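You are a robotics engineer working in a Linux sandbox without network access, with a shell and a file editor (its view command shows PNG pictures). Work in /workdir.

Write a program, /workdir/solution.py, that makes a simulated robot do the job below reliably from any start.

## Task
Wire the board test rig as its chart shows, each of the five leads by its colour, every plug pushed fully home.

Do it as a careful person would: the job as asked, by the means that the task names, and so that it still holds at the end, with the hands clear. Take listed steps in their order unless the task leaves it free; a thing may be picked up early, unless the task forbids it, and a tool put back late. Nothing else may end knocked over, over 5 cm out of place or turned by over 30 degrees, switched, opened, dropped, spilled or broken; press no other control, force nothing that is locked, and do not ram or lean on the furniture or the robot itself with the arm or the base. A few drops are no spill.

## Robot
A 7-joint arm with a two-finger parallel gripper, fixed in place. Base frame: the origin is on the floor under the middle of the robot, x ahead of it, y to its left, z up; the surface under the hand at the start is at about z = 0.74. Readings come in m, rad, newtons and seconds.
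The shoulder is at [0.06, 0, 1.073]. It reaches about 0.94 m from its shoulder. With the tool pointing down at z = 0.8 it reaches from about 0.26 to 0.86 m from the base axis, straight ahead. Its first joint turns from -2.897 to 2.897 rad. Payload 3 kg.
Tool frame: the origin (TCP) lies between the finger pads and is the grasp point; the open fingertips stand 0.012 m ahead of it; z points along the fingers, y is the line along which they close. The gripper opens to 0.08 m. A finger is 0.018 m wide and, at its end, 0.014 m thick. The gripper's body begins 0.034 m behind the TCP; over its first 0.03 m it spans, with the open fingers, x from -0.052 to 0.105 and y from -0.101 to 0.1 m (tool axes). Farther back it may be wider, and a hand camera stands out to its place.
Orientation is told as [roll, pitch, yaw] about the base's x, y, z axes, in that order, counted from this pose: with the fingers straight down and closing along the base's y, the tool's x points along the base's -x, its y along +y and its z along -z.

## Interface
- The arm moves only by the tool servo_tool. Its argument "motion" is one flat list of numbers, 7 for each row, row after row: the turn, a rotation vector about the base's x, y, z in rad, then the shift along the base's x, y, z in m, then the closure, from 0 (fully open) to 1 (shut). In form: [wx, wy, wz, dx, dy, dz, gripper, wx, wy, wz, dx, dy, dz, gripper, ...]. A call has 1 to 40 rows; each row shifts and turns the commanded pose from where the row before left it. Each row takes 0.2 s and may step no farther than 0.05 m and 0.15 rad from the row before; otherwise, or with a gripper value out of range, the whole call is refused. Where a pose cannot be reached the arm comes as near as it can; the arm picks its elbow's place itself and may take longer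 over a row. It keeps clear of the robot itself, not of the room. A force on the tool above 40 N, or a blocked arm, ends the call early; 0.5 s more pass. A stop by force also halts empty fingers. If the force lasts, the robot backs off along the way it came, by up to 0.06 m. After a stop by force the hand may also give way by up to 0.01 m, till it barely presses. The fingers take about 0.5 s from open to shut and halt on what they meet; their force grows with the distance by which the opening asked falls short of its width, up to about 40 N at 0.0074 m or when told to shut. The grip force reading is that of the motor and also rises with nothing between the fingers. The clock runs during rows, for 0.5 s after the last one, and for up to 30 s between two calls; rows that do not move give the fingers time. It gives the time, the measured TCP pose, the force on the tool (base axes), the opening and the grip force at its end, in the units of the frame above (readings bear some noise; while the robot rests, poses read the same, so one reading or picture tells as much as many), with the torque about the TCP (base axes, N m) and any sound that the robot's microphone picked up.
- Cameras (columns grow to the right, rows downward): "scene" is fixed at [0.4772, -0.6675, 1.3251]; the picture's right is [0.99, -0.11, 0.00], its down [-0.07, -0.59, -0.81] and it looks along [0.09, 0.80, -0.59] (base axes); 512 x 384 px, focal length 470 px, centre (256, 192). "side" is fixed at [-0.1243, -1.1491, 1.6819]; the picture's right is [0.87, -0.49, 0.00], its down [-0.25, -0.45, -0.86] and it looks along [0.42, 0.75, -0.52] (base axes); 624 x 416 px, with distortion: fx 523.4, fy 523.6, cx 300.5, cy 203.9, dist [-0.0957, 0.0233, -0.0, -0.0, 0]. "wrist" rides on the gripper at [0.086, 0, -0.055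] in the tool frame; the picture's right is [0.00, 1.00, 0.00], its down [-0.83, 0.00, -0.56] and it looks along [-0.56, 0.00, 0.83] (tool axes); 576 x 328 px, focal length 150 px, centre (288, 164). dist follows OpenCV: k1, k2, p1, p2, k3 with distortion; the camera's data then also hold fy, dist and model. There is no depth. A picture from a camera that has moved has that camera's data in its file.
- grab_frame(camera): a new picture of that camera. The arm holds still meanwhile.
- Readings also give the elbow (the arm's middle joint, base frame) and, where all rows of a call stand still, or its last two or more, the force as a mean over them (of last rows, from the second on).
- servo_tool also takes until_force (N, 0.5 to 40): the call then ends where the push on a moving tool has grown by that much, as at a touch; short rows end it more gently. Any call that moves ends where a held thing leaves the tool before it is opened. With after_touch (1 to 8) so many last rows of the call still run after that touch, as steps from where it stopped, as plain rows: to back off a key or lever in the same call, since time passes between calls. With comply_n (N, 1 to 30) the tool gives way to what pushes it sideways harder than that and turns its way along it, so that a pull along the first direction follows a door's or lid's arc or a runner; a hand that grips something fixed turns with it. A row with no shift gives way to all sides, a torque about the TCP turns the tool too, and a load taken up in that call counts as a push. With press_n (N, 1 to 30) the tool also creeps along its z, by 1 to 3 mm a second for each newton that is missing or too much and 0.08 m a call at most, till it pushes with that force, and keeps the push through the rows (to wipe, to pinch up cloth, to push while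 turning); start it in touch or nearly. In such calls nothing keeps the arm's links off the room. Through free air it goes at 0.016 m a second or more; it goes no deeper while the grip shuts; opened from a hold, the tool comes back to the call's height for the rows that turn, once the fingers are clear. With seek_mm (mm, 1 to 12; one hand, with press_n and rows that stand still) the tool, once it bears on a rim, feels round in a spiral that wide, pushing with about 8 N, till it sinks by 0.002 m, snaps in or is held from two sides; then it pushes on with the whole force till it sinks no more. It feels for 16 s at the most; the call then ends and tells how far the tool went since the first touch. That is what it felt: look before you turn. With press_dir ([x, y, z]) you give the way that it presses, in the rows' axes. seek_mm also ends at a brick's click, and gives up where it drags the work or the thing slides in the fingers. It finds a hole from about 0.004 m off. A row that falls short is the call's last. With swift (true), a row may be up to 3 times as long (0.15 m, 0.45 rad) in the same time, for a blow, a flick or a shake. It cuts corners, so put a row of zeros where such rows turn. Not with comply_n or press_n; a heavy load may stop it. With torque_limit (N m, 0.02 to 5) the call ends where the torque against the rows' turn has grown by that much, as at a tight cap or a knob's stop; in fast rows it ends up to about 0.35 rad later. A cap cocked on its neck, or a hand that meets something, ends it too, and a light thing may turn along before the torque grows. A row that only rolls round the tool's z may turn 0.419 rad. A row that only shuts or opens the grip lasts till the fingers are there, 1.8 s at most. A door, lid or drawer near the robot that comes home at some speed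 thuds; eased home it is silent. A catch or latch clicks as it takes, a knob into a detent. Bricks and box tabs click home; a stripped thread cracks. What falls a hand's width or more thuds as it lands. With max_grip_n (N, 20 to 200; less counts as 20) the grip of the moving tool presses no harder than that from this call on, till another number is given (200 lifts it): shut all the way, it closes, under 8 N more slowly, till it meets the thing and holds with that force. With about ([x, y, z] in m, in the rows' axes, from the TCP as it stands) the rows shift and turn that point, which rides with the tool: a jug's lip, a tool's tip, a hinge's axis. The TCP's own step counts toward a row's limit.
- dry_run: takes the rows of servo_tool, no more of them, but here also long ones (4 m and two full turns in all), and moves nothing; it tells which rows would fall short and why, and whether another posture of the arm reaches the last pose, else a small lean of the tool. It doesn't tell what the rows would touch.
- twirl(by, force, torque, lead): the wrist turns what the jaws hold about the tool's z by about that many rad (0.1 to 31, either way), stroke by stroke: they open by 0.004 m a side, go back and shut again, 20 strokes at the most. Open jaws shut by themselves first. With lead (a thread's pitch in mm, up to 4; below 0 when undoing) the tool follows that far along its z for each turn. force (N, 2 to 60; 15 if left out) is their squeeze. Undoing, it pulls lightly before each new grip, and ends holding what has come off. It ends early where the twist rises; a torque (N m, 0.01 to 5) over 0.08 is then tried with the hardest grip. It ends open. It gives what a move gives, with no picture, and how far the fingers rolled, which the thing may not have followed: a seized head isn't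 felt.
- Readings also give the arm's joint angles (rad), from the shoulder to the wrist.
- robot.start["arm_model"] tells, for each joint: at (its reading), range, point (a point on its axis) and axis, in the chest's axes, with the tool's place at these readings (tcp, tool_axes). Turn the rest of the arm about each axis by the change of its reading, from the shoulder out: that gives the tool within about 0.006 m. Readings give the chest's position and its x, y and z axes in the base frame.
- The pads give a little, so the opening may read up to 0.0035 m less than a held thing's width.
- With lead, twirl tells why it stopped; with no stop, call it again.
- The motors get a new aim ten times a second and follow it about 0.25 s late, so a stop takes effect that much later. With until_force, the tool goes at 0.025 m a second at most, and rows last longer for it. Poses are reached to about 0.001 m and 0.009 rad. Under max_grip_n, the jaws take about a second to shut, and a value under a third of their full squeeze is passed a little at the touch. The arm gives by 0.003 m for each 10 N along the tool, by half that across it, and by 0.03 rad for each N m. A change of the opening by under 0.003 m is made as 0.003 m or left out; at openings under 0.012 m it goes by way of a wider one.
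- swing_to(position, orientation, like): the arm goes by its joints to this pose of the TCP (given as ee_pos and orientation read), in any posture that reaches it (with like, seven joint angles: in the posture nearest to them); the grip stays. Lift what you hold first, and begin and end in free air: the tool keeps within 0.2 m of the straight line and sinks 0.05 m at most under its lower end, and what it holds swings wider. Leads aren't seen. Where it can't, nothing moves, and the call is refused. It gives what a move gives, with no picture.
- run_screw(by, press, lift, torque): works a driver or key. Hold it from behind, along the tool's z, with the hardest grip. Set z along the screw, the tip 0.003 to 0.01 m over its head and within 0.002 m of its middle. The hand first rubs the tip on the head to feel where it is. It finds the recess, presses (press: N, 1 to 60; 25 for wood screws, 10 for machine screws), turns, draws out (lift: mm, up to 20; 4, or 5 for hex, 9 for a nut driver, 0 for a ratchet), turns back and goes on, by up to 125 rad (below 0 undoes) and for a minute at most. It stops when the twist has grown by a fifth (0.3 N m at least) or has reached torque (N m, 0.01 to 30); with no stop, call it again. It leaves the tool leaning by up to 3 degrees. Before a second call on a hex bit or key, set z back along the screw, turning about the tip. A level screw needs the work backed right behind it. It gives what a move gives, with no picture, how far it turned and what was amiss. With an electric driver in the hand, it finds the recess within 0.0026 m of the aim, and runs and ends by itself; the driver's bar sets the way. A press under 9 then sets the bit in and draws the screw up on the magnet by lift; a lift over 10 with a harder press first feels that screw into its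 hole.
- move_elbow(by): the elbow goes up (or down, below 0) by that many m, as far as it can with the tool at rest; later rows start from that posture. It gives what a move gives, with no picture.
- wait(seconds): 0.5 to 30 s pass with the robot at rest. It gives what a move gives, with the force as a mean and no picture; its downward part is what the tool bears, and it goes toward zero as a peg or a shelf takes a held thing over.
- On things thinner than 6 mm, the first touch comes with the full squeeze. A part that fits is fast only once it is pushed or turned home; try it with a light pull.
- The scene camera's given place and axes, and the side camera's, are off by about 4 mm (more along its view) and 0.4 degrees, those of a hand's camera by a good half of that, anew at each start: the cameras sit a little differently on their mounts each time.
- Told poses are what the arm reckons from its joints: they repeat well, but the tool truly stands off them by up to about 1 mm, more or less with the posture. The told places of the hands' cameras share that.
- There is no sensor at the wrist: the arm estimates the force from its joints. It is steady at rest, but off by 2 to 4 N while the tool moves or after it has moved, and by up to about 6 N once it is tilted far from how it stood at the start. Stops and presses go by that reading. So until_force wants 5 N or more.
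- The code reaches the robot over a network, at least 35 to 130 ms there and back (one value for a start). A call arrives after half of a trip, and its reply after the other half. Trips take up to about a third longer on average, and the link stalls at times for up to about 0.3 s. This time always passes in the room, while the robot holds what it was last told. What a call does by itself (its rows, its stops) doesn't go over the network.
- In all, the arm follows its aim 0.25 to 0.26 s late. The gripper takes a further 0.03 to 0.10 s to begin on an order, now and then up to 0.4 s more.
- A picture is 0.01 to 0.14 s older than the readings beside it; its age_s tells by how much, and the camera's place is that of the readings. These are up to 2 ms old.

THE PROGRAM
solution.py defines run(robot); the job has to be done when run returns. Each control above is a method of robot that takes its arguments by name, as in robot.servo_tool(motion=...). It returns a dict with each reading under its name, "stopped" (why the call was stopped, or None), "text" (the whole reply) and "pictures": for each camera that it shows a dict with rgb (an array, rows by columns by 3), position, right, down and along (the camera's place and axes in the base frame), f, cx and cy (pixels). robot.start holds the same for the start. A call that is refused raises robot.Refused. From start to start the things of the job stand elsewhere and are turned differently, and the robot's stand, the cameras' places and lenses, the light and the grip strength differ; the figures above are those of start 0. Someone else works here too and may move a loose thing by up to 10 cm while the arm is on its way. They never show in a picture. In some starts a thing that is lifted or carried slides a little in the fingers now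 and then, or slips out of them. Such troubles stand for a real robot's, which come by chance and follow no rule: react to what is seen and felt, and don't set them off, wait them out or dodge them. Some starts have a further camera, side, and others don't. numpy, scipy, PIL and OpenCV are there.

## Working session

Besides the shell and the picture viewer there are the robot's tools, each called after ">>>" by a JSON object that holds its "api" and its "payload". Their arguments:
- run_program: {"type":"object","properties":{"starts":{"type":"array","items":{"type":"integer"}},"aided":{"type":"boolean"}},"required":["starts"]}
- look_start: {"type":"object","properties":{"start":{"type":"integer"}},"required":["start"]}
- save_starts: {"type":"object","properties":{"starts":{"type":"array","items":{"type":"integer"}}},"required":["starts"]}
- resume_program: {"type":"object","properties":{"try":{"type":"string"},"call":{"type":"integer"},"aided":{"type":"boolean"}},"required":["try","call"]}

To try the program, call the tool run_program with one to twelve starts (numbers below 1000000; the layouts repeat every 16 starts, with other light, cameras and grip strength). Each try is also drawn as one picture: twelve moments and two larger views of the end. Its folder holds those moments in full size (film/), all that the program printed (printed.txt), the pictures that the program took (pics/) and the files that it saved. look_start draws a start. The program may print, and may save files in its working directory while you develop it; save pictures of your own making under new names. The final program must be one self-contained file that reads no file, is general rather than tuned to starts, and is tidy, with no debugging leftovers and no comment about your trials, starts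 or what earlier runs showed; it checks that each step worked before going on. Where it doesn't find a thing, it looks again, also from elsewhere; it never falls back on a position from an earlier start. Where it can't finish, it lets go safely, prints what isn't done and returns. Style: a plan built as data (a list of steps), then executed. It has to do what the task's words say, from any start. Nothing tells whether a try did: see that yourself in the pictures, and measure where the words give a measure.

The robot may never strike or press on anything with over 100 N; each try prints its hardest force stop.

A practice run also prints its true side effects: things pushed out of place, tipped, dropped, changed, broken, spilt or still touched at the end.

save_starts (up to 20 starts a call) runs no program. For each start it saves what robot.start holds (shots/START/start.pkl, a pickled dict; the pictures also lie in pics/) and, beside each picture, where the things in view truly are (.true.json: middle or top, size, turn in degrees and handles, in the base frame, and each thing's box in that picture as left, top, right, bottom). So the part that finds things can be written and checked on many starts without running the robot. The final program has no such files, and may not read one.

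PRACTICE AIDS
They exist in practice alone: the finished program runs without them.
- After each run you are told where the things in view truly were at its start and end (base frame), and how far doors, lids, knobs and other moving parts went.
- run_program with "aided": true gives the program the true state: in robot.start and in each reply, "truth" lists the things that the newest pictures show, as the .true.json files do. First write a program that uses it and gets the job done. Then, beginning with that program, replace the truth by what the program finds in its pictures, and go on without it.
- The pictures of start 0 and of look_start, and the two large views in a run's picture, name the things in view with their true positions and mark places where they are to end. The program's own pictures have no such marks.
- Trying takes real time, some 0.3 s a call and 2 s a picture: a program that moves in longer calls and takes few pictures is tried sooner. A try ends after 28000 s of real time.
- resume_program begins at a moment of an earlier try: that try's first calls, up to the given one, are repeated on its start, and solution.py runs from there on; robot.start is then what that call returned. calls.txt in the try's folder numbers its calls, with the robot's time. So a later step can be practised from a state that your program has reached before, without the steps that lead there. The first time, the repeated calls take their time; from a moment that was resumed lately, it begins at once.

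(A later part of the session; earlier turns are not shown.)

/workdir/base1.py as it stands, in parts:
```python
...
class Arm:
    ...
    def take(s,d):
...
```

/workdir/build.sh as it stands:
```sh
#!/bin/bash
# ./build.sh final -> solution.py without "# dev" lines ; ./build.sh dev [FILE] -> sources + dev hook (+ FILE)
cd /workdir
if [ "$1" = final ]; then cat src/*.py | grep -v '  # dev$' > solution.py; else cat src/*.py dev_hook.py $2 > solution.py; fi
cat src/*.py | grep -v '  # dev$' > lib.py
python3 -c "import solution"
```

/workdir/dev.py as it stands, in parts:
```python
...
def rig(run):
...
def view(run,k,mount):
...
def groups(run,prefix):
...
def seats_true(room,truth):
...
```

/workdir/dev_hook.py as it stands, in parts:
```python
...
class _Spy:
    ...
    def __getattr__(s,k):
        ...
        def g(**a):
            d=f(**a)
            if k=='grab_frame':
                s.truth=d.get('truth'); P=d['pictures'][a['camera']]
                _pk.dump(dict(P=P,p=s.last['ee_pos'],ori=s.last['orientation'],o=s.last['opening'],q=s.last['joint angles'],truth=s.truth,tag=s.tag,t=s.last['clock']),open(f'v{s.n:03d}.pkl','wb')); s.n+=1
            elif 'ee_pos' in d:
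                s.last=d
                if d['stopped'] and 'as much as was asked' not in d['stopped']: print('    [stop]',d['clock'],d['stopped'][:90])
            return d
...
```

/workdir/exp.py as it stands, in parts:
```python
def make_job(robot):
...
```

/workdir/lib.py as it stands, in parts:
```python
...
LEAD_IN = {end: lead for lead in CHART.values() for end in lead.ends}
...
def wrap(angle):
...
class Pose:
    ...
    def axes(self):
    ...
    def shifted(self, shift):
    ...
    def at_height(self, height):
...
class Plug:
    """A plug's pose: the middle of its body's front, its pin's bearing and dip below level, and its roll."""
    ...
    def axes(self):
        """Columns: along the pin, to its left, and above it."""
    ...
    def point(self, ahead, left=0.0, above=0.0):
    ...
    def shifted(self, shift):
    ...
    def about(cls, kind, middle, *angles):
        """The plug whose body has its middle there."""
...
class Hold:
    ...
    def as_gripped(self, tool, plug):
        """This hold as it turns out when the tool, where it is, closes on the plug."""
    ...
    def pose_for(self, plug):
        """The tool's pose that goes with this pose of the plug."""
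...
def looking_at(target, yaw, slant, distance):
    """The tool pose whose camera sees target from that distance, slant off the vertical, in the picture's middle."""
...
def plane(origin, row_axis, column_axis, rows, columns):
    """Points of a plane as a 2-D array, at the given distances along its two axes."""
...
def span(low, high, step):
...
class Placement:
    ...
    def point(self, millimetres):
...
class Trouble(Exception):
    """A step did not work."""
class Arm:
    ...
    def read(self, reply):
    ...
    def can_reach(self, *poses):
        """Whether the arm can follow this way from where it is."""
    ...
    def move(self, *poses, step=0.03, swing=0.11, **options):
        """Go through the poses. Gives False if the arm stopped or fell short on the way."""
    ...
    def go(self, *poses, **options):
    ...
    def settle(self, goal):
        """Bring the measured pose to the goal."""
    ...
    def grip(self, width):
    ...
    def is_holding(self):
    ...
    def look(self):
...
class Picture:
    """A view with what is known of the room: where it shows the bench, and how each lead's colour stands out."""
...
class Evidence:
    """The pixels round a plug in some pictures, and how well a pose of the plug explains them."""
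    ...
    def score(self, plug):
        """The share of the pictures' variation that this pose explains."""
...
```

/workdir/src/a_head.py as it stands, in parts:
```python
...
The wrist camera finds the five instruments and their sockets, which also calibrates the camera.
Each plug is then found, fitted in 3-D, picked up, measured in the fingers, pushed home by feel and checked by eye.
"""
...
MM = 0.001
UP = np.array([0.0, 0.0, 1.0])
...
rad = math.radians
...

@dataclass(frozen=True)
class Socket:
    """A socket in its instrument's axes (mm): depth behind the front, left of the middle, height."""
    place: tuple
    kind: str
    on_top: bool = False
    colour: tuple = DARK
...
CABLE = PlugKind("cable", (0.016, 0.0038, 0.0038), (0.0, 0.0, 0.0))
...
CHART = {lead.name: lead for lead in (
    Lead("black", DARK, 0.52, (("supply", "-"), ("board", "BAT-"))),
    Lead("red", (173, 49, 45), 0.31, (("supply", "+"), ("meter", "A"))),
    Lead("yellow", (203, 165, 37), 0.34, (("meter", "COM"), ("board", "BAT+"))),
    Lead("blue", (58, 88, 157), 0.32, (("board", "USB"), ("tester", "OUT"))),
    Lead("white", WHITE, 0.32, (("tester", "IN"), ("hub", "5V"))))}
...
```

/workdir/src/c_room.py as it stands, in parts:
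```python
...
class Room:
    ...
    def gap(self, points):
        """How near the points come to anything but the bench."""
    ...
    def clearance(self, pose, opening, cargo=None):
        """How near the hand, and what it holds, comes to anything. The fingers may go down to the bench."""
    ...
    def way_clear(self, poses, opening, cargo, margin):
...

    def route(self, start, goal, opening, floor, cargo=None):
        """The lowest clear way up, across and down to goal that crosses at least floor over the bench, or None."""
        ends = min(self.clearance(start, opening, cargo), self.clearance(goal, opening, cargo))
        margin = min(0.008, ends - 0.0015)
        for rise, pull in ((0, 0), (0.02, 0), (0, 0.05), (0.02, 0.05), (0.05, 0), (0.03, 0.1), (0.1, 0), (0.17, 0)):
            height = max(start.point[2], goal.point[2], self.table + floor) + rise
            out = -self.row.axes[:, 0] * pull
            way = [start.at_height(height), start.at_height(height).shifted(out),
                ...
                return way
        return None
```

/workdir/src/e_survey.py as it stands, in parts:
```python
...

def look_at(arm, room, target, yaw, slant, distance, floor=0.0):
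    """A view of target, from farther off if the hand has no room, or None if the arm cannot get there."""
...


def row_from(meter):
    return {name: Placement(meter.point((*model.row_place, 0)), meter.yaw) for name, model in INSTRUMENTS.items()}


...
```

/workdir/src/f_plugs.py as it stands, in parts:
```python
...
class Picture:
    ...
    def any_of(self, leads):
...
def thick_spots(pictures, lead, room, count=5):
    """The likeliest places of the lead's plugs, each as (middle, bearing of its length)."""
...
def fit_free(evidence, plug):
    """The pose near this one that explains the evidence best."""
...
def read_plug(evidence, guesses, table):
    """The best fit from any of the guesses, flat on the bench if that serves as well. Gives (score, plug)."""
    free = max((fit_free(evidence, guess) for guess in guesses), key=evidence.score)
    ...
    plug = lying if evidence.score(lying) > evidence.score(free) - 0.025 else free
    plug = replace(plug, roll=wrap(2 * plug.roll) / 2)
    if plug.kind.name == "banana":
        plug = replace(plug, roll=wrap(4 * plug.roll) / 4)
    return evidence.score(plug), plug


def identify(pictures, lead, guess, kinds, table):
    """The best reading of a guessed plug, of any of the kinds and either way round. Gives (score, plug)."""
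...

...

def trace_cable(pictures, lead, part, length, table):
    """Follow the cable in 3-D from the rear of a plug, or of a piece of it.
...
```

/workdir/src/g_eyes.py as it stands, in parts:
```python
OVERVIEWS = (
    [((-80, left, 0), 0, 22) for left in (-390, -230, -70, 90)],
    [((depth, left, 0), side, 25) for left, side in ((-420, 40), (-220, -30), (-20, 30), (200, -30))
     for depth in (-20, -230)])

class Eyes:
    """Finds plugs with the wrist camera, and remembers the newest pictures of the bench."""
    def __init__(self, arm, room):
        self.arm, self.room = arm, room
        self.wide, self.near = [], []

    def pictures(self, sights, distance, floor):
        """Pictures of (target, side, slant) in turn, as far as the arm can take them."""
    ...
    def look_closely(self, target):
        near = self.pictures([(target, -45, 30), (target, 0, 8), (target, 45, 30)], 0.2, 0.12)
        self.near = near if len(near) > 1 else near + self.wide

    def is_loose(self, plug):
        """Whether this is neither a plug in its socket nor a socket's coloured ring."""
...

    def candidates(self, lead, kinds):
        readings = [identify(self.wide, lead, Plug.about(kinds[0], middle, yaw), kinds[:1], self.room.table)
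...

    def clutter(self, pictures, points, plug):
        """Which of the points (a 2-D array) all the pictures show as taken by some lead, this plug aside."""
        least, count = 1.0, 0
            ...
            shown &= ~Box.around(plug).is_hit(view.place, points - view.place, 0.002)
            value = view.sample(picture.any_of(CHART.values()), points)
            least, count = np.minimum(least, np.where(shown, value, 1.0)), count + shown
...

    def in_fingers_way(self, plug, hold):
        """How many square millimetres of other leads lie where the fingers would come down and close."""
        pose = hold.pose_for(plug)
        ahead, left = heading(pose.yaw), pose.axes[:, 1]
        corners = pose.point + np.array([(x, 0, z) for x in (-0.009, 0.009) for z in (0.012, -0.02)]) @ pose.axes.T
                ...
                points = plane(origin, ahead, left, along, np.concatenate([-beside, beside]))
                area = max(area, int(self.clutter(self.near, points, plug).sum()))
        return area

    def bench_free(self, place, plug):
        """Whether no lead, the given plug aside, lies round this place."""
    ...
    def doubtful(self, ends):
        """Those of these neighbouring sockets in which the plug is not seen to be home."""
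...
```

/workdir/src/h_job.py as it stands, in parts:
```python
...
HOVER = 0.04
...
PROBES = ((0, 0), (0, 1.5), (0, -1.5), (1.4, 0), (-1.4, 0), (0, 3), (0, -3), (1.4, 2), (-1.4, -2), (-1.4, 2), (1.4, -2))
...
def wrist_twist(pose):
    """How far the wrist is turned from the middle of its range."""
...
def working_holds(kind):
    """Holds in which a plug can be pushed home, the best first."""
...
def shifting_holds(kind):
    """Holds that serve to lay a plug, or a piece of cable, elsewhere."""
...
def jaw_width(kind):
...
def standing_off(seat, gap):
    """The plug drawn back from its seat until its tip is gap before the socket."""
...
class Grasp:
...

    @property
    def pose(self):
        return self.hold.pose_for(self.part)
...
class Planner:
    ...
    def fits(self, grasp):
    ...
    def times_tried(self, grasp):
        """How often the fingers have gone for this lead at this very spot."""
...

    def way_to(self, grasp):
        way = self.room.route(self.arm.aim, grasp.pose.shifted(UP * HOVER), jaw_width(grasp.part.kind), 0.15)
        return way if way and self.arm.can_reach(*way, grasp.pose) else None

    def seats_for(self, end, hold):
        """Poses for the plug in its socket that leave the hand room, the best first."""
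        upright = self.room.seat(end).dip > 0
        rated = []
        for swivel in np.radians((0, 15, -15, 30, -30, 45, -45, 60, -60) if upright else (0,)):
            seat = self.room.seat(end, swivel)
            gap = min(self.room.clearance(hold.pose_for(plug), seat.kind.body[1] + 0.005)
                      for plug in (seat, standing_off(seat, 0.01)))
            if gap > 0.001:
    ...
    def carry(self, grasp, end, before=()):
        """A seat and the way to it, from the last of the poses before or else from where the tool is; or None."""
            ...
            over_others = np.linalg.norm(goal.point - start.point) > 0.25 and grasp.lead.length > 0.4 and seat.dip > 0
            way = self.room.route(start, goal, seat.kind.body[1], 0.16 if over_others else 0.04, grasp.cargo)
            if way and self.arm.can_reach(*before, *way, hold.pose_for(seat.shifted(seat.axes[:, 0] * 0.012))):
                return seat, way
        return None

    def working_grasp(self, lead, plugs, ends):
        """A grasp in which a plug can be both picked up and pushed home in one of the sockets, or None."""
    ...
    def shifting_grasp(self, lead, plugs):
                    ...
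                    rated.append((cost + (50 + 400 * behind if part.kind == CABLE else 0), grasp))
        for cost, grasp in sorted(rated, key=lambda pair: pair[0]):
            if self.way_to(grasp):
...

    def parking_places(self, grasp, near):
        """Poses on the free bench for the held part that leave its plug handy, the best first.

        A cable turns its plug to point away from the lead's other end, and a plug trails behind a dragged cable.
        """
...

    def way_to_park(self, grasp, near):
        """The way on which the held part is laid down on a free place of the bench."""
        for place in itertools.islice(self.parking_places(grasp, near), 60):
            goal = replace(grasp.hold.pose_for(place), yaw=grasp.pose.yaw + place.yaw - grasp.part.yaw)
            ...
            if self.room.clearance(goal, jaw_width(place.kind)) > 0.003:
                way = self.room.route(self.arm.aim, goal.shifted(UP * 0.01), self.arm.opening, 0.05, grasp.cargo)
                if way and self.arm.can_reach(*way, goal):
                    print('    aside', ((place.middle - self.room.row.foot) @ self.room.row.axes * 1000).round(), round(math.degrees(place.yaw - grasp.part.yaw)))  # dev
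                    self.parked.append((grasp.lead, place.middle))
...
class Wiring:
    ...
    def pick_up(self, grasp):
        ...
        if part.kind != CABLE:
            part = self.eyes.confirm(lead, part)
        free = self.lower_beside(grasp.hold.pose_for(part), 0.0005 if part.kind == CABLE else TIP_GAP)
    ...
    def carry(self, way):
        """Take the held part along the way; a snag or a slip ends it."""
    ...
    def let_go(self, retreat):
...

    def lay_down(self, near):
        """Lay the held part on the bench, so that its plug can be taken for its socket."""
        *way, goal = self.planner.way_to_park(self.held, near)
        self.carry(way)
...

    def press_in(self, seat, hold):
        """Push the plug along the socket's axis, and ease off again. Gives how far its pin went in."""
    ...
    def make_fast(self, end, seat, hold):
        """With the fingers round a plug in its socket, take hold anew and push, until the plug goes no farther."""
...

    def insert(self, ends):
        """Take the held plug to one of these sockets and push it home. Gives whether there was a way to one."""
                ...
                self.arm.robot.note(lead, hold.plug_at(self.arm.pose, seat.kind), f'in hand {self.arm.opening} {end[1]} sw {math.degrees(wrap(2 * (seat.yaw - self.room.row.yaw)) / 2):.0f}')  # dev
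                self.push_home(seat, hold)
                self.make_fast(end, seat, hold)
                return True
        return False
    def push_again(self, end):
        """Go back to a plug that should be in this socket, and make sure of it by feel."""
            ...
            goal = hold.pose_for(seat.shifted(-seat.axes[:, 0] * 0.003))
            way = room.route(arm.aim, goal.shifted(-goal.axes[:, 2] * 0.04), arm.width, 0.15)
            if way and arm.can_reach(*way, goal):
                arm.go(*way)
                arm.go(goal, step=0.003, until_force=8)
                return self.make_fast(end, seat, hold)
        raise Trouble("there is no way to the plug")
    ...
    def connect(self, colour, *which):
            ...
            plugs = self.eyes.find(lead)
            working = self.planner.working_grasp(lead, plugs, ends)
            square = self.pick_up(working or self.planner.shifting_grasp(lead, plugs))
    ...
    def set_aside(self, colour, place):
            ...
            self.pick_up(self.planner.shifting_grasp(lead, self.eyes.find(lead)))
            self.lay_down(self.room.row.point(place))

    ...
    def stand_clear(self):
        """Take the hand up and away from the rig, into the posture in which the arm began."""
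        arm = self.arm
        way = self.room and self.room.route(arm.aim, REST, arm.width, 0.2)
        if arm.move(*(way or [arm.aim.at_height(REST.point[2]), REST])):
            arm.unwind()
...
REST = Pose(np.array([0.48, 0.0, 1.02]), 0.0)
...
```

```bash
cd /workdir && cat > t_ck3.py <<'E'
from dev import *
import sys
def lh(pictures,lead,seat,c,reach,rad_,anyw):
    out=-seat.axes[:,0]
    ev=Evidence(pictures,lead,seat.shifted(out*c),rad_,reach,anywhere=anyw)
    return max((round(ev.score(seat.shifted(out*by)),2),round(by*1000,1)) for by in span(-0.003,0.012,0.0005))
for run in sys.argv[1:]:
    room,mount=rig(run); G=groups(run,'check')
    for name,ks in G[:5]:
        vs=[view(run,k,mount) for k in ks]; pics=[Picture(v,room) for v in vs]
        S=seats_true(room,vs[-1].d['truth'])
        for end,lead in LEAD_IN.items():
            if end[0]!=name: continue
            seat=S[end][1] if end in S else room.seat(end)
            use=pics
            if name=='board' and len(pics)>=4: use=pics[:2] if seat.dip==0 else pics[2:]
            print(run[4:],end[1].ljust(4),lead.name[:3],'true', f'{S[end][2]*1000:.1f}' if end in S else 'ABSENT',len(use),*[lh(use,lead,seat,*a,seat.dip>0) for a in ((0.018,0.021,0.011),(0.011,0.012,0.010),(0.013,0.008,0.010))],lh(use,lead,seat,0.011,0.012,0.010,True))
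E
python3 t_ck3.py 017_start2 017_start4 017_start5 017_start9 | sed 's/np.float64//g; s/[()]//g'
```

```text
start2 OUT  blu true 1.4 2 0.75, 1.0 0.93, 1.5 0.93, 1.0 0.93, 1.5
start2 IN   whi true 0.3 2 0.63, 1.0 0.79, 0.5 0.8, 0.5 0.8, 0.5
start2 BAT- bla true -0.4 2 0.6, 0.5 0.65, 0.5 0.61, 0.0 0.65, 0.5
start2 BAT+ yel true -0.4 2 0.55, 2.5 0.59, 1.0 0.53, 2.0 0.59, 1.0
start2 USB  blu true 0.3 2 0.72, 1.0 0.91, 1.5 0.93, 1.0 0.91, 1.5
start2 A    red true -0.7 2 0.65, 1.0 0.79, 1.0 0.77, 1.0 0.79, 1.0
start2 COM  yel true -0.7 2 0.68, 1.0 0.87, -0.5 0.92, 0.0 0.87, -0.5
start2 -    bla true 0.8 3 0.36, 4.5 0.79, 0.5 0.81, 0.0 0.8, 0.5
start2 +    red true -0.0 3 0.77, 0.5 0.94, 0.5 0.94, 0.0 0.94, 0.5
start2 OUT  blu true 1.4 2 0.74, 1.5 0.92, 1.5 0.93, 1.5 0.92, 1.5
start2 IN   whi true 0.3 2 0.61, 1.5 0.8, 1.0 0.81, 0.5 0.81, 0.5
start4 5V   whi true 0.6 2 0.69, 3.0 0.87, 2.0 0.88, 1.0 0.88, 2.0
start4 OUT  blu true 0.5 2 0.76, 1.0 0.93, 1.5 0.93, 1.0 0.93, 1.5
start4 IN   whi true -0.5 2 0.64, 2.0 0.83, 1.0 0.84, 0.5 0.85, 1.0
start4 BAT- bla true -0.7 2 0.57, 0.5 0.59, 1.5 0.53, 0.5 0.59, 1.5
start4 BAT+ yel true -0.7 2 0.76, 1.0 0.86, 0.5 0.87, 0.5 0.86, 0.5
start4 USB  blu true -0.5 2 0.75, 0.0 0.9, 0.5 0.91, 1.0 0.9, 0.5
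start4 A    red true -0.9 2 0.7, -0.5 0.82, 0.0 0.85, 0.0 0.82, 0.0
start4 COM  yel true -0.9 2 0.56, 1.5 0.65, 2.0 0.63, 0.5 0.65, 2.0
start4 -    bla true -0.0 2 0.6, 0.5 0.81, -0.5 0.84, -1.0 0.82, -0.5
start4 +    red true -0.1 2 0.79, 1.5 0.95, 0.5 0.95, 0.0 0.95, 0.5
start5 OUT  blu true 0.8 2 0.73, 0.5 0.92, 1.0 0.93, 0.5 0.92, 1.0
start5 IN   whi true -0.3 2 0.6, 1.0 0.76, 0.5 0.78, 0.5 0.8, 0.5
start5 BAT- bla true -0.7 2 0.56, 0.0 0.58, 0.0 0.54, -0.5 0.58, 0.0
start5 BAT+ yel true -0.7 2 0.71, 1.5 0.84, -0.5 0.86, -0.5 0.84, -0.5
start5 USB  blu true 0.1 2 0.7, 0.5 0.88, 1.0 0.91, 0.5 0.88, 1.0
start5 A    red true -0.9 2 0.71, -0.5 0.85, 0.0 0.89, -0.5 0.85, 0.0
start5 COM  yel true -0.9 2 0.7, 1.0 0.93, 0.0 0.93, -0.5 0.93, 0.0
start5 -    bla true 0.5 1 0.56, 1.0 0.78, 0.0 0.79, 0.5 0.78, 0.5
start5 +    red true 1.0 1 0.77, 1.0 0.95, 0.5 0.95, 0.0 0.95, 0.5
start9 5V   whi true 0.3 2 0.7, 3.0 0.88, 1.0 0.88, 1.0 0.89, 1.0
start9 OUT  blu true 0.4 2 0.75, 1.0 0.93, 1.0 0.93, 1.5 0.93, 1.0
start9 IN   whi true 0.3 2 0.64, 2.0 0.84, 1.0 0.85, 0.5 0.85, 1.0
start9 BAT- bla true ABSENT 2 -0.19, -3.0 -0.46, -3.0 -0.52, -3.0 -0.46, -3.0
start9 BAT+ yel true -0.5 2 0.8, 1.0 0.91, 0.0 0.91, -0.5 0.91, 0.0
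start9 USB  blu true 0.7 2 0.75, 0.5 0.92, 1.5 0.94, 1.0 0.92, 1.5
start9 A    red true ABSENT 2 -1.56, -3.0 -4.23, -3.0 -42.4, 12.0 -4.23, -3.0
start9 COM  yel true -0.6 2 0.79, 0.0 0.91, -0.5 0.9, 0.0 0.91, -0.5
start9 -    bla true 0.6 2 0.61, 0.5 0.79, 0.0 0.8, 0.0 0.81, 0.0
start9 +    red true ABSENT 2 -5.43, -3.0 -22.98, 12.0 -104.33, 12.0 -22.98, 12.0
```

```bash
cd /workdir && python3 - <<'E'
def sub(path,*pairs):
    s=open(path).read()
    for a,b in pairs:
        assert s.count(a)==1,(path,a,s.count(a))
        s=s.replace(a,b)
    open(path,'w').write(s)
def between(path,a,b):
    s=open(path).read(); i=s.index(a); j=s.index(b,i) if b else len(s); return s[i:j]

sub('src/a_head.py',("Each plug is then found, fitted in 3-D, picked up, measured in the fingers, pushed home by feel and checked by eye.","Each plug is then found, fitted in 3-D, picked up, pushed home by feel and checked by eye."))

p='src/c_room.py'
sub(p,(between(p,'    def route(self',None),'''    def routes(self, start, goal, opening, floor, cargo=None):
        """Clear ways up, across and down to goal that cross at least floor over the bench.

        The first rises and sinks upright; the later ones slant toward the robot, where the arm reaches higher.
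        """
        ends = min(self.clearance(start, opening, cargo), self.clearance(goal, opening, cargo))
        margin, out = min(0.008, ends - 0.0015), -self.row.axes[:, 0]
        for slant in (0.0, 0.06, 0.15):
            for rise, pull in ((0, 0), (0.02, 0), (0, 0.05), (0.02, 0.05), (0.05, 0), (0.03, 0.1), (0.1, 0), (0.17, 0)):
                height = max(start.point[2], goal.point[2], self.table + floor) + rise
                first, last = (pose.at_height(height).shifted(out * slant) for pose in (start, goal))
                way = [first, first.shifted(out * pull), last.shifted(out * pull), last, goal]
                if self.way_clear([start] + way, opening, cargo, margin):
                    yield way
                    break
'''))

p='src/e_survey.py'
sub(p,(between(p,'def look_at','def row_from'),'''def find_way(arm, room, goal, opening, floor, cargo=None, before=(), after=()):
    """A clear way to goal that the arm can follow, with these poses before and after it; or None."""
    ways = room.routes(before[-1] if before else arm.aim, goal, opening, floor, cargo)
    return next((way for way in ways if arm.can_reach(*before, *way, *after)), None)


def look_at(arm, room, target, yaw, slant, distance, floor=0.0):
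    """A view of target, or None. It is taken from farther off or lower down where the hand has no room or reach."""
    for lower in (0.0, rad(18)):
        poses = (looking_at(target, yaw, slant + lower, distance + farther) for farther in span(0.0, 0.12, 0.01))
        pose = next((pose for pose in poses if room.clearance(pose, arm.width) > 0.012), None)
        way = pose and find_way(arm, room, pose, arm.width, floor)
        if way:
            arm.go(*way)
            return arm.look()
    return None


'''))

p='src/f_plugs.py'
sub(p,(between(p,'def identify','def trace_cable'),'''def sureness(pictures, lead, plug):
    """How well a plug explains the pixels round it, or those close beside it where other things lie near."""
    close = Evidence(pictures, lead, plug, plug.kind.body[1] / 2 + 0.0045, 0.013)
    return max(Evidence(pictures, lead, plug).score(plug), close.score(plug))


def identify(pictures, lead, guess, kinds, table):
    """The best reading of a guessed plug, of any of the kinds and either way round."""
    plug = fit_free(Evidence(pictures, lead, guess, 0.017), guess)
    for _ in range(3):
        guesses = [Plug.about(kind, plug.middle, *angles) for kind in kinds
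                   for angles in ((plug.yaw, plug.dip), (plug.yaw + math.pi, -plug.dip))]
        plug = read_plug(Evidence(pictures, lead, plug), guesses, table)
        if np.linalg.norm(plug.middle - guesses[0].middle) < 0.003:
            break
    return plug


def looks_home(pictures, lead, seat):
    """Whether the pictures show the plug's rear end where it is when the plug is home."""
    out = -seat.axes[:, 0]
    evidence = Evidence(pictures, lead, seat.shifted(out * 0.011), 0.01, 0.012, anywhere=True)
    score, stands_out = max((evidence.score(seat.shifted(out * by)), by) for by in span(-0.003, 0.012, 0.0005))
    print(f'    look {lead.name} n{len(evidence.patches)} {score:.2f} out {stands_out * 1000:.1f}')  # dev
    return score > 0.4 and stands_out < 0.0028


'''),
('''flat on the bench if that serves as well. Gives (score, plug)."""''','''flat on the bench if that serves as well."""'''),
('''    plug = replace(plug, roll=wrap(2 * plug.roll) / 2)
    if plug.kind.name == "banana":
        plug = replace(plug, roll=wrap(4 * plug.roll) / 4)
    return evidence.score(plug), plug
''','''    alike = 4 if plug.kind.name == "banana" else 2
    return replace(plug, roll=wrap(alike * plug.roll) / alike)
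'''))

p='src/g_eyes.py'
sub(p,
('''class Eyes:''','''SURE, LIKELY = 0.66, 0.45


@dataclass(frozen=True)
class Sighting:
    """A plug, or a piece of cable that lies behind (m) its plug, with the pictures that show it and how surely."""
    lead: Lead
    part: Plug
    pictures: list = ()
    score: float = 0.0
    behind: float = 0.0


class Eyes:'''),
('''        self.wide, self.near = [], []
''','''        self.wide = []
'''),
('''        self.near = near if len(near) > 1 else near + self.wide
''','''        return near if len(near) > 1 else near + self.wide
'''),
(between(p,'    def candidates','    def clutter'),'''    def read(self, pictures, lead, guess, kinds):
        plug = identify(pictures, lead, guess, kinds, self.room.table)
        return Sighting(lead, plug, pictures, sureness(pictures, lead, plug))

    def distinct(self, sightings):
        """The sightings that may be loose plugs, the surest first and each plug once."""
        kept = []
        for seen in sorted(sightings, key=lambda seen: -seen.score):
            if seen.score > LIKELY and self.is_loose(seen.part) and all(
                    np.linalg.norm(seen.part.middle - other.part.middle) > 0.009 for other in kept):
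                kept.append(seen)
        return kept

    def overview(self, lead, kind, sights):
        """Take new pictures of the whole bench. Gives the likeliest of the lead's plugs in them."""
        sights = [(self.room.row.point(place), side, slant) for place, side, slant in sights]
        if np.linalg.norm(sights[0][0] - self.arm.point) > np.linalg.norm(sights[-1][0] - self.arm.point):
            sights.reverse()
        self.wide = self.pictures(sights, 0.28, 0.19)
        sightings = [self.read(self.wide, lead, Plug.about(kind, middle, yaw), [kind])
                     for middle, yaw in thick_spots(self.wide, lead, self.room)]
        return [seen.part for seen in self.distinct(sightings)[:4]]

    def find(self, lead):
        """The lead's loose plugs, the nearest to the rig first. If none is seen for sure, the likeliest."""
        self.arm.robot.tag = 'find ' + lead.name  # dev
        kinds = [self.room.seat(end).kind for end in lead.ends if end not in self.room.seated]
        found, sure = [], []
        for sights in OVERVIEWS:
            guesses = self.overview(lead, kinds[0], sights)
            while guesses and len(sure) < len(kinds):
                guesses.sort(key=lambda guess, first=guesses[0]: np.linalg.norm(guess.middle - first.middle) > 0.07)
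                group = [guess for guess in guesses[:len(kinds) - len(sure)]
                         if np.linalg.norm(guess.middle - guesses[0].middle) <= 0.07]
                del guesses[:len(group)]
                near = self.look_closely(np.mean([guess.middle for guess in group], axis=0))
                found += [self.read(near, lead, guess, set(kinds)) for guess in group]
                for seen in found[-len(group):]: self.arm.robot.note(lead, seen.part, f'find {seen.score:.2f}')  # dev
                sure = [seen for seen in self.distinct(found) if seen.score > SURE]
            if sure:
                return sorted(sure, key=lambda seen: self.room.gap(seen.part.middle))
        return self.distinct(found)[:1]

    def cable_behind(self, seen):
        """Pieces of cable that lead to this plug."""
        return [replace(seen, part=piece, behind=along)
                for along, piece in trace_cable(seen.pictures, seen.lead, seen.part, 0.16, self.room.table)]

    def cable_beyond(self, lead, seat):
        """The same for a plug that is out of sight, by following the cable from the lead's other end."""
        pieces = trace_cable(self.wide, lead, seat, lead.length - 0.08, self.room.table)
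        far = [(along, piece) for along, piece in pieces if self.room.gap(piece.middle) > 0.03]
        if len(far) < 10:
            return []
        along, start = far[-10]
        near = self.look_closely(start.middle)
        return [Sighting(lead, Plug.about(CABLE, piece.middle, piece.yaw + math.pi), near,
                         behind=max(0.0, lead.length - 0.06 - along - farther))
                for farther, piece in trace_cable(near, lead, start, 0.08, self.room.table)]

    def confirm(self, seen):
        """Look at the plug from just above it. Gives its pose, if it still lies where it was seen."""
        self.arm.robot.tag = 'hover ' + seen.lead.name  # dev
        picture = Picture(self.arm.look(), self.room)
        alone = sureness([picture], seen.lead, seen.part)
        self.arm.robot.note(seen.lead, seen.part, f'hover {alone:.2f}')  # dev
        if Evidence([picture], seen.lead, seen.part).patches and alone < 0.55 * seen.score:
            raise Trouble("the plug is no longer where it was")
        return read_plug(Evidence([*seen.pictures, picture], seen.lead, seen.part), [seen.part], self.room.table)

'''),
('''    def clutter(self, pictures, points, plug):
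        """Which of the points (a 2-D array) all the pictures show as taken by some lead, this plug aside."""''',
'''    def clutter(self, pictures, points, plug, leads=CHART.values()):
        """Which of the points (a 2-D array) all the pictures show as taken by these leads, this plug aside."""'''),
("picture.any_of(CHART.values()), points)","picture.any_of(leads), points)"),
('''    def in_fingers_way(self, plug, hold):
        """How many square millimetres of other leads lie where the fingers would come down and close."""
        pose = hold.pose_for(plug)
''','''    def in_fingers_way(self, grasp):
        """How many square millimetres of other leads lie where the fingers would come down and close."""
        plug, pose = grasp.part, grasp.pose
'''),
("self.clutter(self.near, points, plug)","self.clutter(grasp.pictures, points, plug)"),
('''    def bench_free(self''','''    def crowding(self, seen, depths, lefts):
        """For a grid of places (mm, in the row's axes), the share of the bench round them that other leads take."""
        row, cell = self.room.row, 2
        points = plane(row.foot + UP * 0.003, *row.axes.T[:2], span(-400, 0, cell) * MM, span(-600, 400, cell) * MM)
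        taken = self.clutter(self.wide, points, seen.part, [lead for lead in CHART.values() if lead != seen.lead])
        share = ndimage.gaussian_filter(taken.astype(float), 25 / cell)
        return share[np.ix_((np.array(depths) + 400) // cell, (np.array(lefts) + 600) // cell)]

    def bench_free(self'''))

p='src/h_job.py'
sub(p,
(between(p,'@dataclass(frozen=True)\nclass Grasp','    @property\n    def pose'),'''@dataclass(frozen=True)
class Grasp(Sighting):
    """A hold on a part of a lead that was seen."""
    hold: Hold = None

'''),
(between(p,'    def way_to(self','    def seats_for'),'''    def way_to(self, grasp):
        hover = grasp.pose.shifted(UP * HOVER)
        return find_way(self.arm, self.room, hover, jaw_width(grasp.part.kind), 0.15, after=[grasp.pose])

'''),
('''            way = self.room.route(start, goal, seat.kind.body[1], 0.16 if over_others else 0.04, grasp.cargo)
            if way and self.arm.can_reach(*before, *way, hold.pose_for(seat.shifted(seat.axes[:, 0] * 0.012))):
''','''            way = find_way(self.arm, self.room, goal, seat.kind.body[1], 0.16 if over_others else 0.04, grasp.cargo,
                           before, [hold.pose_for(seat.shifted(seat.axes[:, 0] * 0.012))])
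            if way:
'''),
(between(p,'    def working_grasp','        for cost, grasp in sorted'),'''    def working_grasp(self, plugs, ends):
        """A grasp in which a plug can be both picked up and pushed home in one of the sockets, or None."""
        for seen, end in itertools.product(plugs, ends):
            if seen.part.kind != self.room.seat(end).kind or seen.score < (0.82 if seen.part.dip > 0.1 else SURE):
                continue
            for hold in working_holds(seen.part.kind):
                grasp = Grasp(**vars(seen), hold=hold)
                print('      try', self.fits(grasp), self.eyes.in_fingers_way(grasp), self.times_tried(grasp))  # dev
                if self.fits(grasp) and self.eyes.in_fingers_way(grasp) < 10 and self.times_tried(grasp) < 2:
                    way = self.way_to(grasp)
                    if way and self.carry(grasp, end, way + [grasp.pose]):
                        return grasp
        return None

    def shifting_grasp(self, lead, plugs):
        """The grasp, on a plug or else on its cable, that meets the least of other leads."""
        parts = plugs + [piece for seen in plugs for piece in self.eyes.cable_behind(seen)[::2]]
        for end in lead.ends if not plugs else ():
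            if end in self.room.seated:
                parts += self.eyes.cable_beyond(lead, self.room.seated[end])[::2]
        rated = []
        for seen in parts:
            for rank, hold in enumerate(shifting_holds(seen.part.kind)):
                grasp = Grasp(**vars(seen), hold=hold)
                if self.fits(grasp):
                    twist = max(0.0, wrist_twist(grasp.pose) - rad(90))
                    cost = self.eyes.in_fingers_way(grasp) + 0.6 * rank + 5 * twist + 80 * self.times_tried(grasp)
                    rated.append((cost + (50 + 400 * seen.behind if seen.part.kind == CABLE else 0), grasp))
'''),
('''    def parking_places(self, grasp, near):
        """Poses on the free bench for the held part that leave its plug handy, the best first.

''','''    def parking_places(self, grasp, near, urge):
        """Poses on the free bench for the held part that leave its plug handy, the best first.

        Urge weighs the distance from near against that from where the part lay.
'''),
('''        rated = []
        for depth, left in itertools.product(range(-300, -80, 30), range(-480, 331, 30)):
            middle = self.room.row.point((depth, left, 0)) + UP * part.kind.body[2] / 2
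            remote = 0.5 * np.linalg.norm(middle - part.middle) + np.linalg.norm(middle - near)
''','''        grid, rated = (range(-300, -80, 30), range(-480, 331, 30)), []
        for (depth, left), crowding in zip(itertools.product(*grid), self.eyes.crowding(grasp, *grid).ravel()):
            middle = self.room.row.point((depth, left, 0)) + UP * part.kind.body[2] / 2
            remote = 0.7 * (np.linalg.norm(middle - part.middle) + urge * np.linalg.norm(middle - near)) + 2 * crowding
'''),
("def way_to_park(self, grasp, near):","def way_to_park(self, grasp, near, urge):"),
("self.parking_places(grasp, near), 60)","self.parking_places(grasp, near, urge), 60)"),
('''                way = self.room.route(self.arm.aim, goal.shifted(UP * 0.01), self.arm.opening, 0.05, grasp.cargo)
                if way and self.arm.can_reach(*way, goal):
''','''                over = goal.shifted(UP * 0.01)
                way = find_way(self.arm, self.room, over, self.arm.opening, 0.05, grasp.cargo, after=[goal])
                if way:
'''),
("part = self.eyes.confirm(lead, part)","part = self.eyes.confirm(grasp)"),
("def lay_down(self, near):","def lay_down(self, near, urge=0.8):"),
("self.planner.way_to_park(self.held, near)","self.planner.way_to_park(self.held, near, urge)"),
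(between(p,'    def press_in','    def insert'),'''    def press_in(self, seat, hold, limit):
        """Push the plug along the socket's axis with up to limit (N), and ease off again.

        Gives how far the plug then stands out from its seat.
        """
        arm, along = self.arm, seat.axes[:, 0]
        home, idle = hold.pose_for(seat).point, arm.force
        log = []  # dev
        for _ in range(25):
            short, force = (home - arm.point) @ along, (idle - arm.force) @ along
            log.append(f'{short * 1000:.1f}:{force:.0f}')  # dev
            if force > limit or short < -0.004:
                break
            if not arm.move(arm.aim.shifted(along * np.clip((limit + 2 - force) / 3000, 0.0007, 0.003))):
                break
        print('    push', ' '.join(log), '| side', ((arm.point - home) @ seat.axes * 1000).round(1)[1:], ((arm.force - idle) @ seat.axes).round()[1:])  # dev
        arm.move(replace(arm.aim, point=arm.point))
        return short

    def feel_in(self, seat, hold):
        """Feel for the socket and push the pin into it. Gives how far the plug still stands out."""
        for left, above in PROBES:
            trial = seat.shifted(seat.axes @ (0.0, left * MM, above * MM))
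            self.arm.settle(hold.pose_for(standing_off(trial, 0.003)))
            short = self.press_in(trial, hold, 21)
            if seat.kind.pin[0] - short > min(seat.kind.pin[0] - 0.002, 0.0055):
                return short
            self.arm.go(hold.pose_for(standing_off(trial, 0.003)), step=0.005)
        self.arm.go(hold.pose_for(standing_off(seat, 0.012)), step=0.005)
        raise Trouble("the plug did not go in")

    def push_home(self, end, seat, hold, short):
        """With the fingers round a plug whose pin is in its socket, take hold anew and push till it goes no farther."""
        arm, along = self.arm, seat.axes[:, 0]
        self.held = None
        self.room.seated.pop(end, None)
        for _ in range(5):
            before = max(short, 0.0)
            plug = seat.shifted(-along * before)
            arm.grip(seat.kind.body[1] + 0.005)
            arm.go(arm.aim.shifted(along * ((hold.pose_for(plug).point - arm.point) @ along - 0.003)), step=0.005)
            arm.grip(0.0)
            if not arm.is_holding():
                raise Trouble("the plug is not in its socket")
            gripped = hold.as_gripped(arm, plug)
            short = self.press_in(seat, gripped, 28 if before > 0.002 else 21)
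            if before - short < 0.0015:
                break
        if short > 0.003:
            arm.go(gripped.pose_for(standing_off(seat, 0.012)), step=0.004)
            self.held = Grasp(LEAD_IN[end], seat, hold=gripped)
            raise Trouble("the plug stuck on its way in")
        self.room.seated[end] = seat
        self.let_go(-arm.axes[:, 2])

'''),
('''                self.push_home(seat, hold)
                self.make_fast(end, seat, hold)
''','''                self.push_home(end, seat, hold, self.feel_in(seat, hold))
'''),
('''            way = room.route(arm.aim, goal.shifted(-goal.axes[:, 2] * 0.04), arm.width, 0.15)
            if way and arm.can_reach(*way, goal):
''','''            way = find_way(arm, room, goal.shifted(-goal.axes[:, 2] * 0.04), arm.width, 0.15, after=[goal])
            if way:
'''),
("return self.make_fast(end, seat, hold)","return self.push_home(end, seat, hold, 0.0)"),
("self.planner.working_grasp(lead, plugs, ends)","self.planner.working_grasp(plugs, ends)"),
("self.lay_down(self.room.row.point(place))","self.lay_down(self.room.row.point(place), urge=2.5)"),
('''        way = self.room and self.room.route(arm.aim, REST, arm.width, 0.2)
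''','''        way = self.room and find_way(arm, self.room, REST, arm.width, 0.2)
'''),
)
sub('dev_hook.py',("if d['stopped'] and 'as much as was asked' not in d['stopped']: print('    [stop]',d['clock'],d['stopped'][:90])",
 "if d['stopped'] and ('as much as was asked' not in d['stopped'] or a.get('until_force',0)>7): print('    [stop]',d['clock'],d['stopped'][:60],d['force'],d['ee_pos'])"))
E
python3 mkres.py 017_start2 > exp.py; cat >> exp.py <<'E'
def run(robot):
    job=make_job(robot)
    for end in LEAD_IN: job.room.seated[end]=job.room.seat(end)
    job.arm.width=0.08
    a=job.arm; print(a.aim, np.linalg.norm(a.point[:2]), robot.start['joint angles'])
    f=robot.dry_run
    def dr(**k):
        r=f(**k); print('   dry',r['text'][:300]); return r
    a.robot.dry_run=dr
    try: job.push_again(("supply","-"))
    except Trouble as t: print(t)
    job.stand_clear(); print(a.aim)
    print(job.eyes.doubtful([("hub","5V")]))
    job.stand_clear(); print(a.aim)
E
./build.sh dev exp.py
```

```text
(no output)
```

>>> {"api": "resume_program", "payload": {"try": "017_start2", "call": 1278, "aided": true}}

```text
start 2: the program ran to its end; ended at 1645 s after 35 calls; force stops 0; side effects: none; picture: runs/018_start2/film.png
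truly, at the start (base frame, m): red test lead middle [0.308, 0.487, 0.743]; red banana plug middle [0.339, 0.392, 0.746], turned -150.0 degrees; red banana plug middle [0.375, 0.413, 0.746], turned -150.0 degrees; yellow test lead middle [0.505, 0.451, 0.743]; yellow banana plug middle [0.428, 0.523, 0.746], turned 35.0 degrees; yellow banana plug middle [0.463, 0.548, 0.746], turned 35.0 degrees; black test lead middle [0.453, 0.531, 0.744]; black banana plug middle [0.509, 0.387, 0.746], turned -136.0 degrees; black banana plug middle [0.54, 0.416, 0.746], turned -137.0 degrees; white usb lead middle [0.737, 0.201, 0.742]; white wide usb plug middle [0.64, 0.207, 0.744], turned 74.0 degrees; white small usb plug middle [0.652, 0.248, 0.744], turned 74.0 degrees; blue usb lead middle [0.713, 0.344, 0.742]; blue wide usb plug middle [0.617, 0.357, 0.744], turned 80.0 degrees; blue small usb plug middle [0.624, 0.398, 0.744], turned 80.0 degrees
truly, at the end (base frame, m): red test lead middle [0.462, 0.581, 0.776]; red banana plug middle [0.505, 0.602, 0.787], turned 137.0 degrees; red banana plug middle [0.447, 0.662, 0.766], turned -45.0 degrees; yellow test lead middle [0.578, 0.548, 0.794]; yellow banana plug middle [0.61, 0.508, 0.779], turned 134.0 degrees; yellow banana plug middle [0.525, 0.582, 0.787], turned 0.0 degrees; black test lead middle [0.473, 0.587, 0.774]; black banana plug middle [0.637, 0.482, 0.779], turned 136.0 degrees; black banana plug middle [0.393, 0.715, 0.766], turned -45.0 degrees; white usb lead middle [0.741, 0.234, 0.747]; white wide usb plug middle [0.818, 0.274, 0.754], turned -46.0 degrees; white small usb plug middle [0.763, 0.329, 0.753], turned -45.0 degrees; blue usb lead middle [0.644, 0.323, 0.746]; blue wide usb plug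 middle [0.732, 0.36, 0.753], turned -45.0 degrees; blue small usb plug middle [0.654, 0.424, 0.753], turned -45.0 degrees
Pose(point=array([0.4142, 0.6865, 0.8704]), yaw=0.7796971688566123, tilt=-0.1520005918170198) 0.8017754610862071 [1.012, 1.187, 0.182, 0.674, -0.122, 1.433, 0.339]
   dry would fall short: row 3, 4 (row 3: the arm is stretched; short by 0.014 m and 0.995 rad; another posture of the arm reaches the last pose)
   dry every row is in reach
    push 0.0:0 -0.2:8 -0.5:17 -0.5:22 | side [-0.1 -0.1] [-4.  3.]
   dry every row is in reach
Pose(point=array([ 0.4803, -0.0002,  1.0207]), yaw=0.004010000076667186, tilt=0.0020000500006000016)
   dry would fall short: row 4, 5, 6 (row 4: the arm is stretched; short by 0.055 m and 0.035 rad; no clear posture reaches the last pose from here; it does with the tool turned by [0.14, -0.506, 0.0] rad about the base axes)
   dry would fall short: row 6 (row 6: the arm is stretched; short by 0.179 m and 0.0 rad; no clear posture reaches the last pose from here; it does with the tool turned by [0.14, -0.506, 0.0] rad about the base axes)
   dry would fall short: row 6 (row 6: the arm is stretched; short by 0.065 m and 0.0 rad; no clear posture reaches the last pose from here; it does with the tool turned by [0.14, -0.506, 0.0] rad about the base axes)
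   dry every row is in reach
   dry would fall short: row 3, 4, 5 (row 3: the arm is stretched; short by 0.009 m and 0.332 rad; no clear posture reaches the last pose from here; it does with the tool turned by [-0.14, -0.506, 0.087] rad about the base axes)
   dry would fall short: row 5 (row 5: the arm is stretched; short by 0.029 m and 0.0 rad; no clear posture reaches the last pose from here; it does with the tool turned by [-0.14, -0.506, 0.087] rad about the base axes)
   dry would fall short: row 5 (row 5: the arm is stretched; short by 0.024 m and 0.0 rad; no clear posture reaches the last pose from here; it does with the tool turned by [-0.14, -0.506, 0.087] rad about the base axes)
   dry every row is in reach
    look white n2 0.79 out 0.0
[]
   dry every row is in reach
Pose(point=array([ 0.4796, -0.    ,  1.02  ]), yaw=-0.0019999999999997797, tilt=-0.004000000000000001)
```

```bash
cd /workdir && ./build.sh dev
```

```text
(no output)
```

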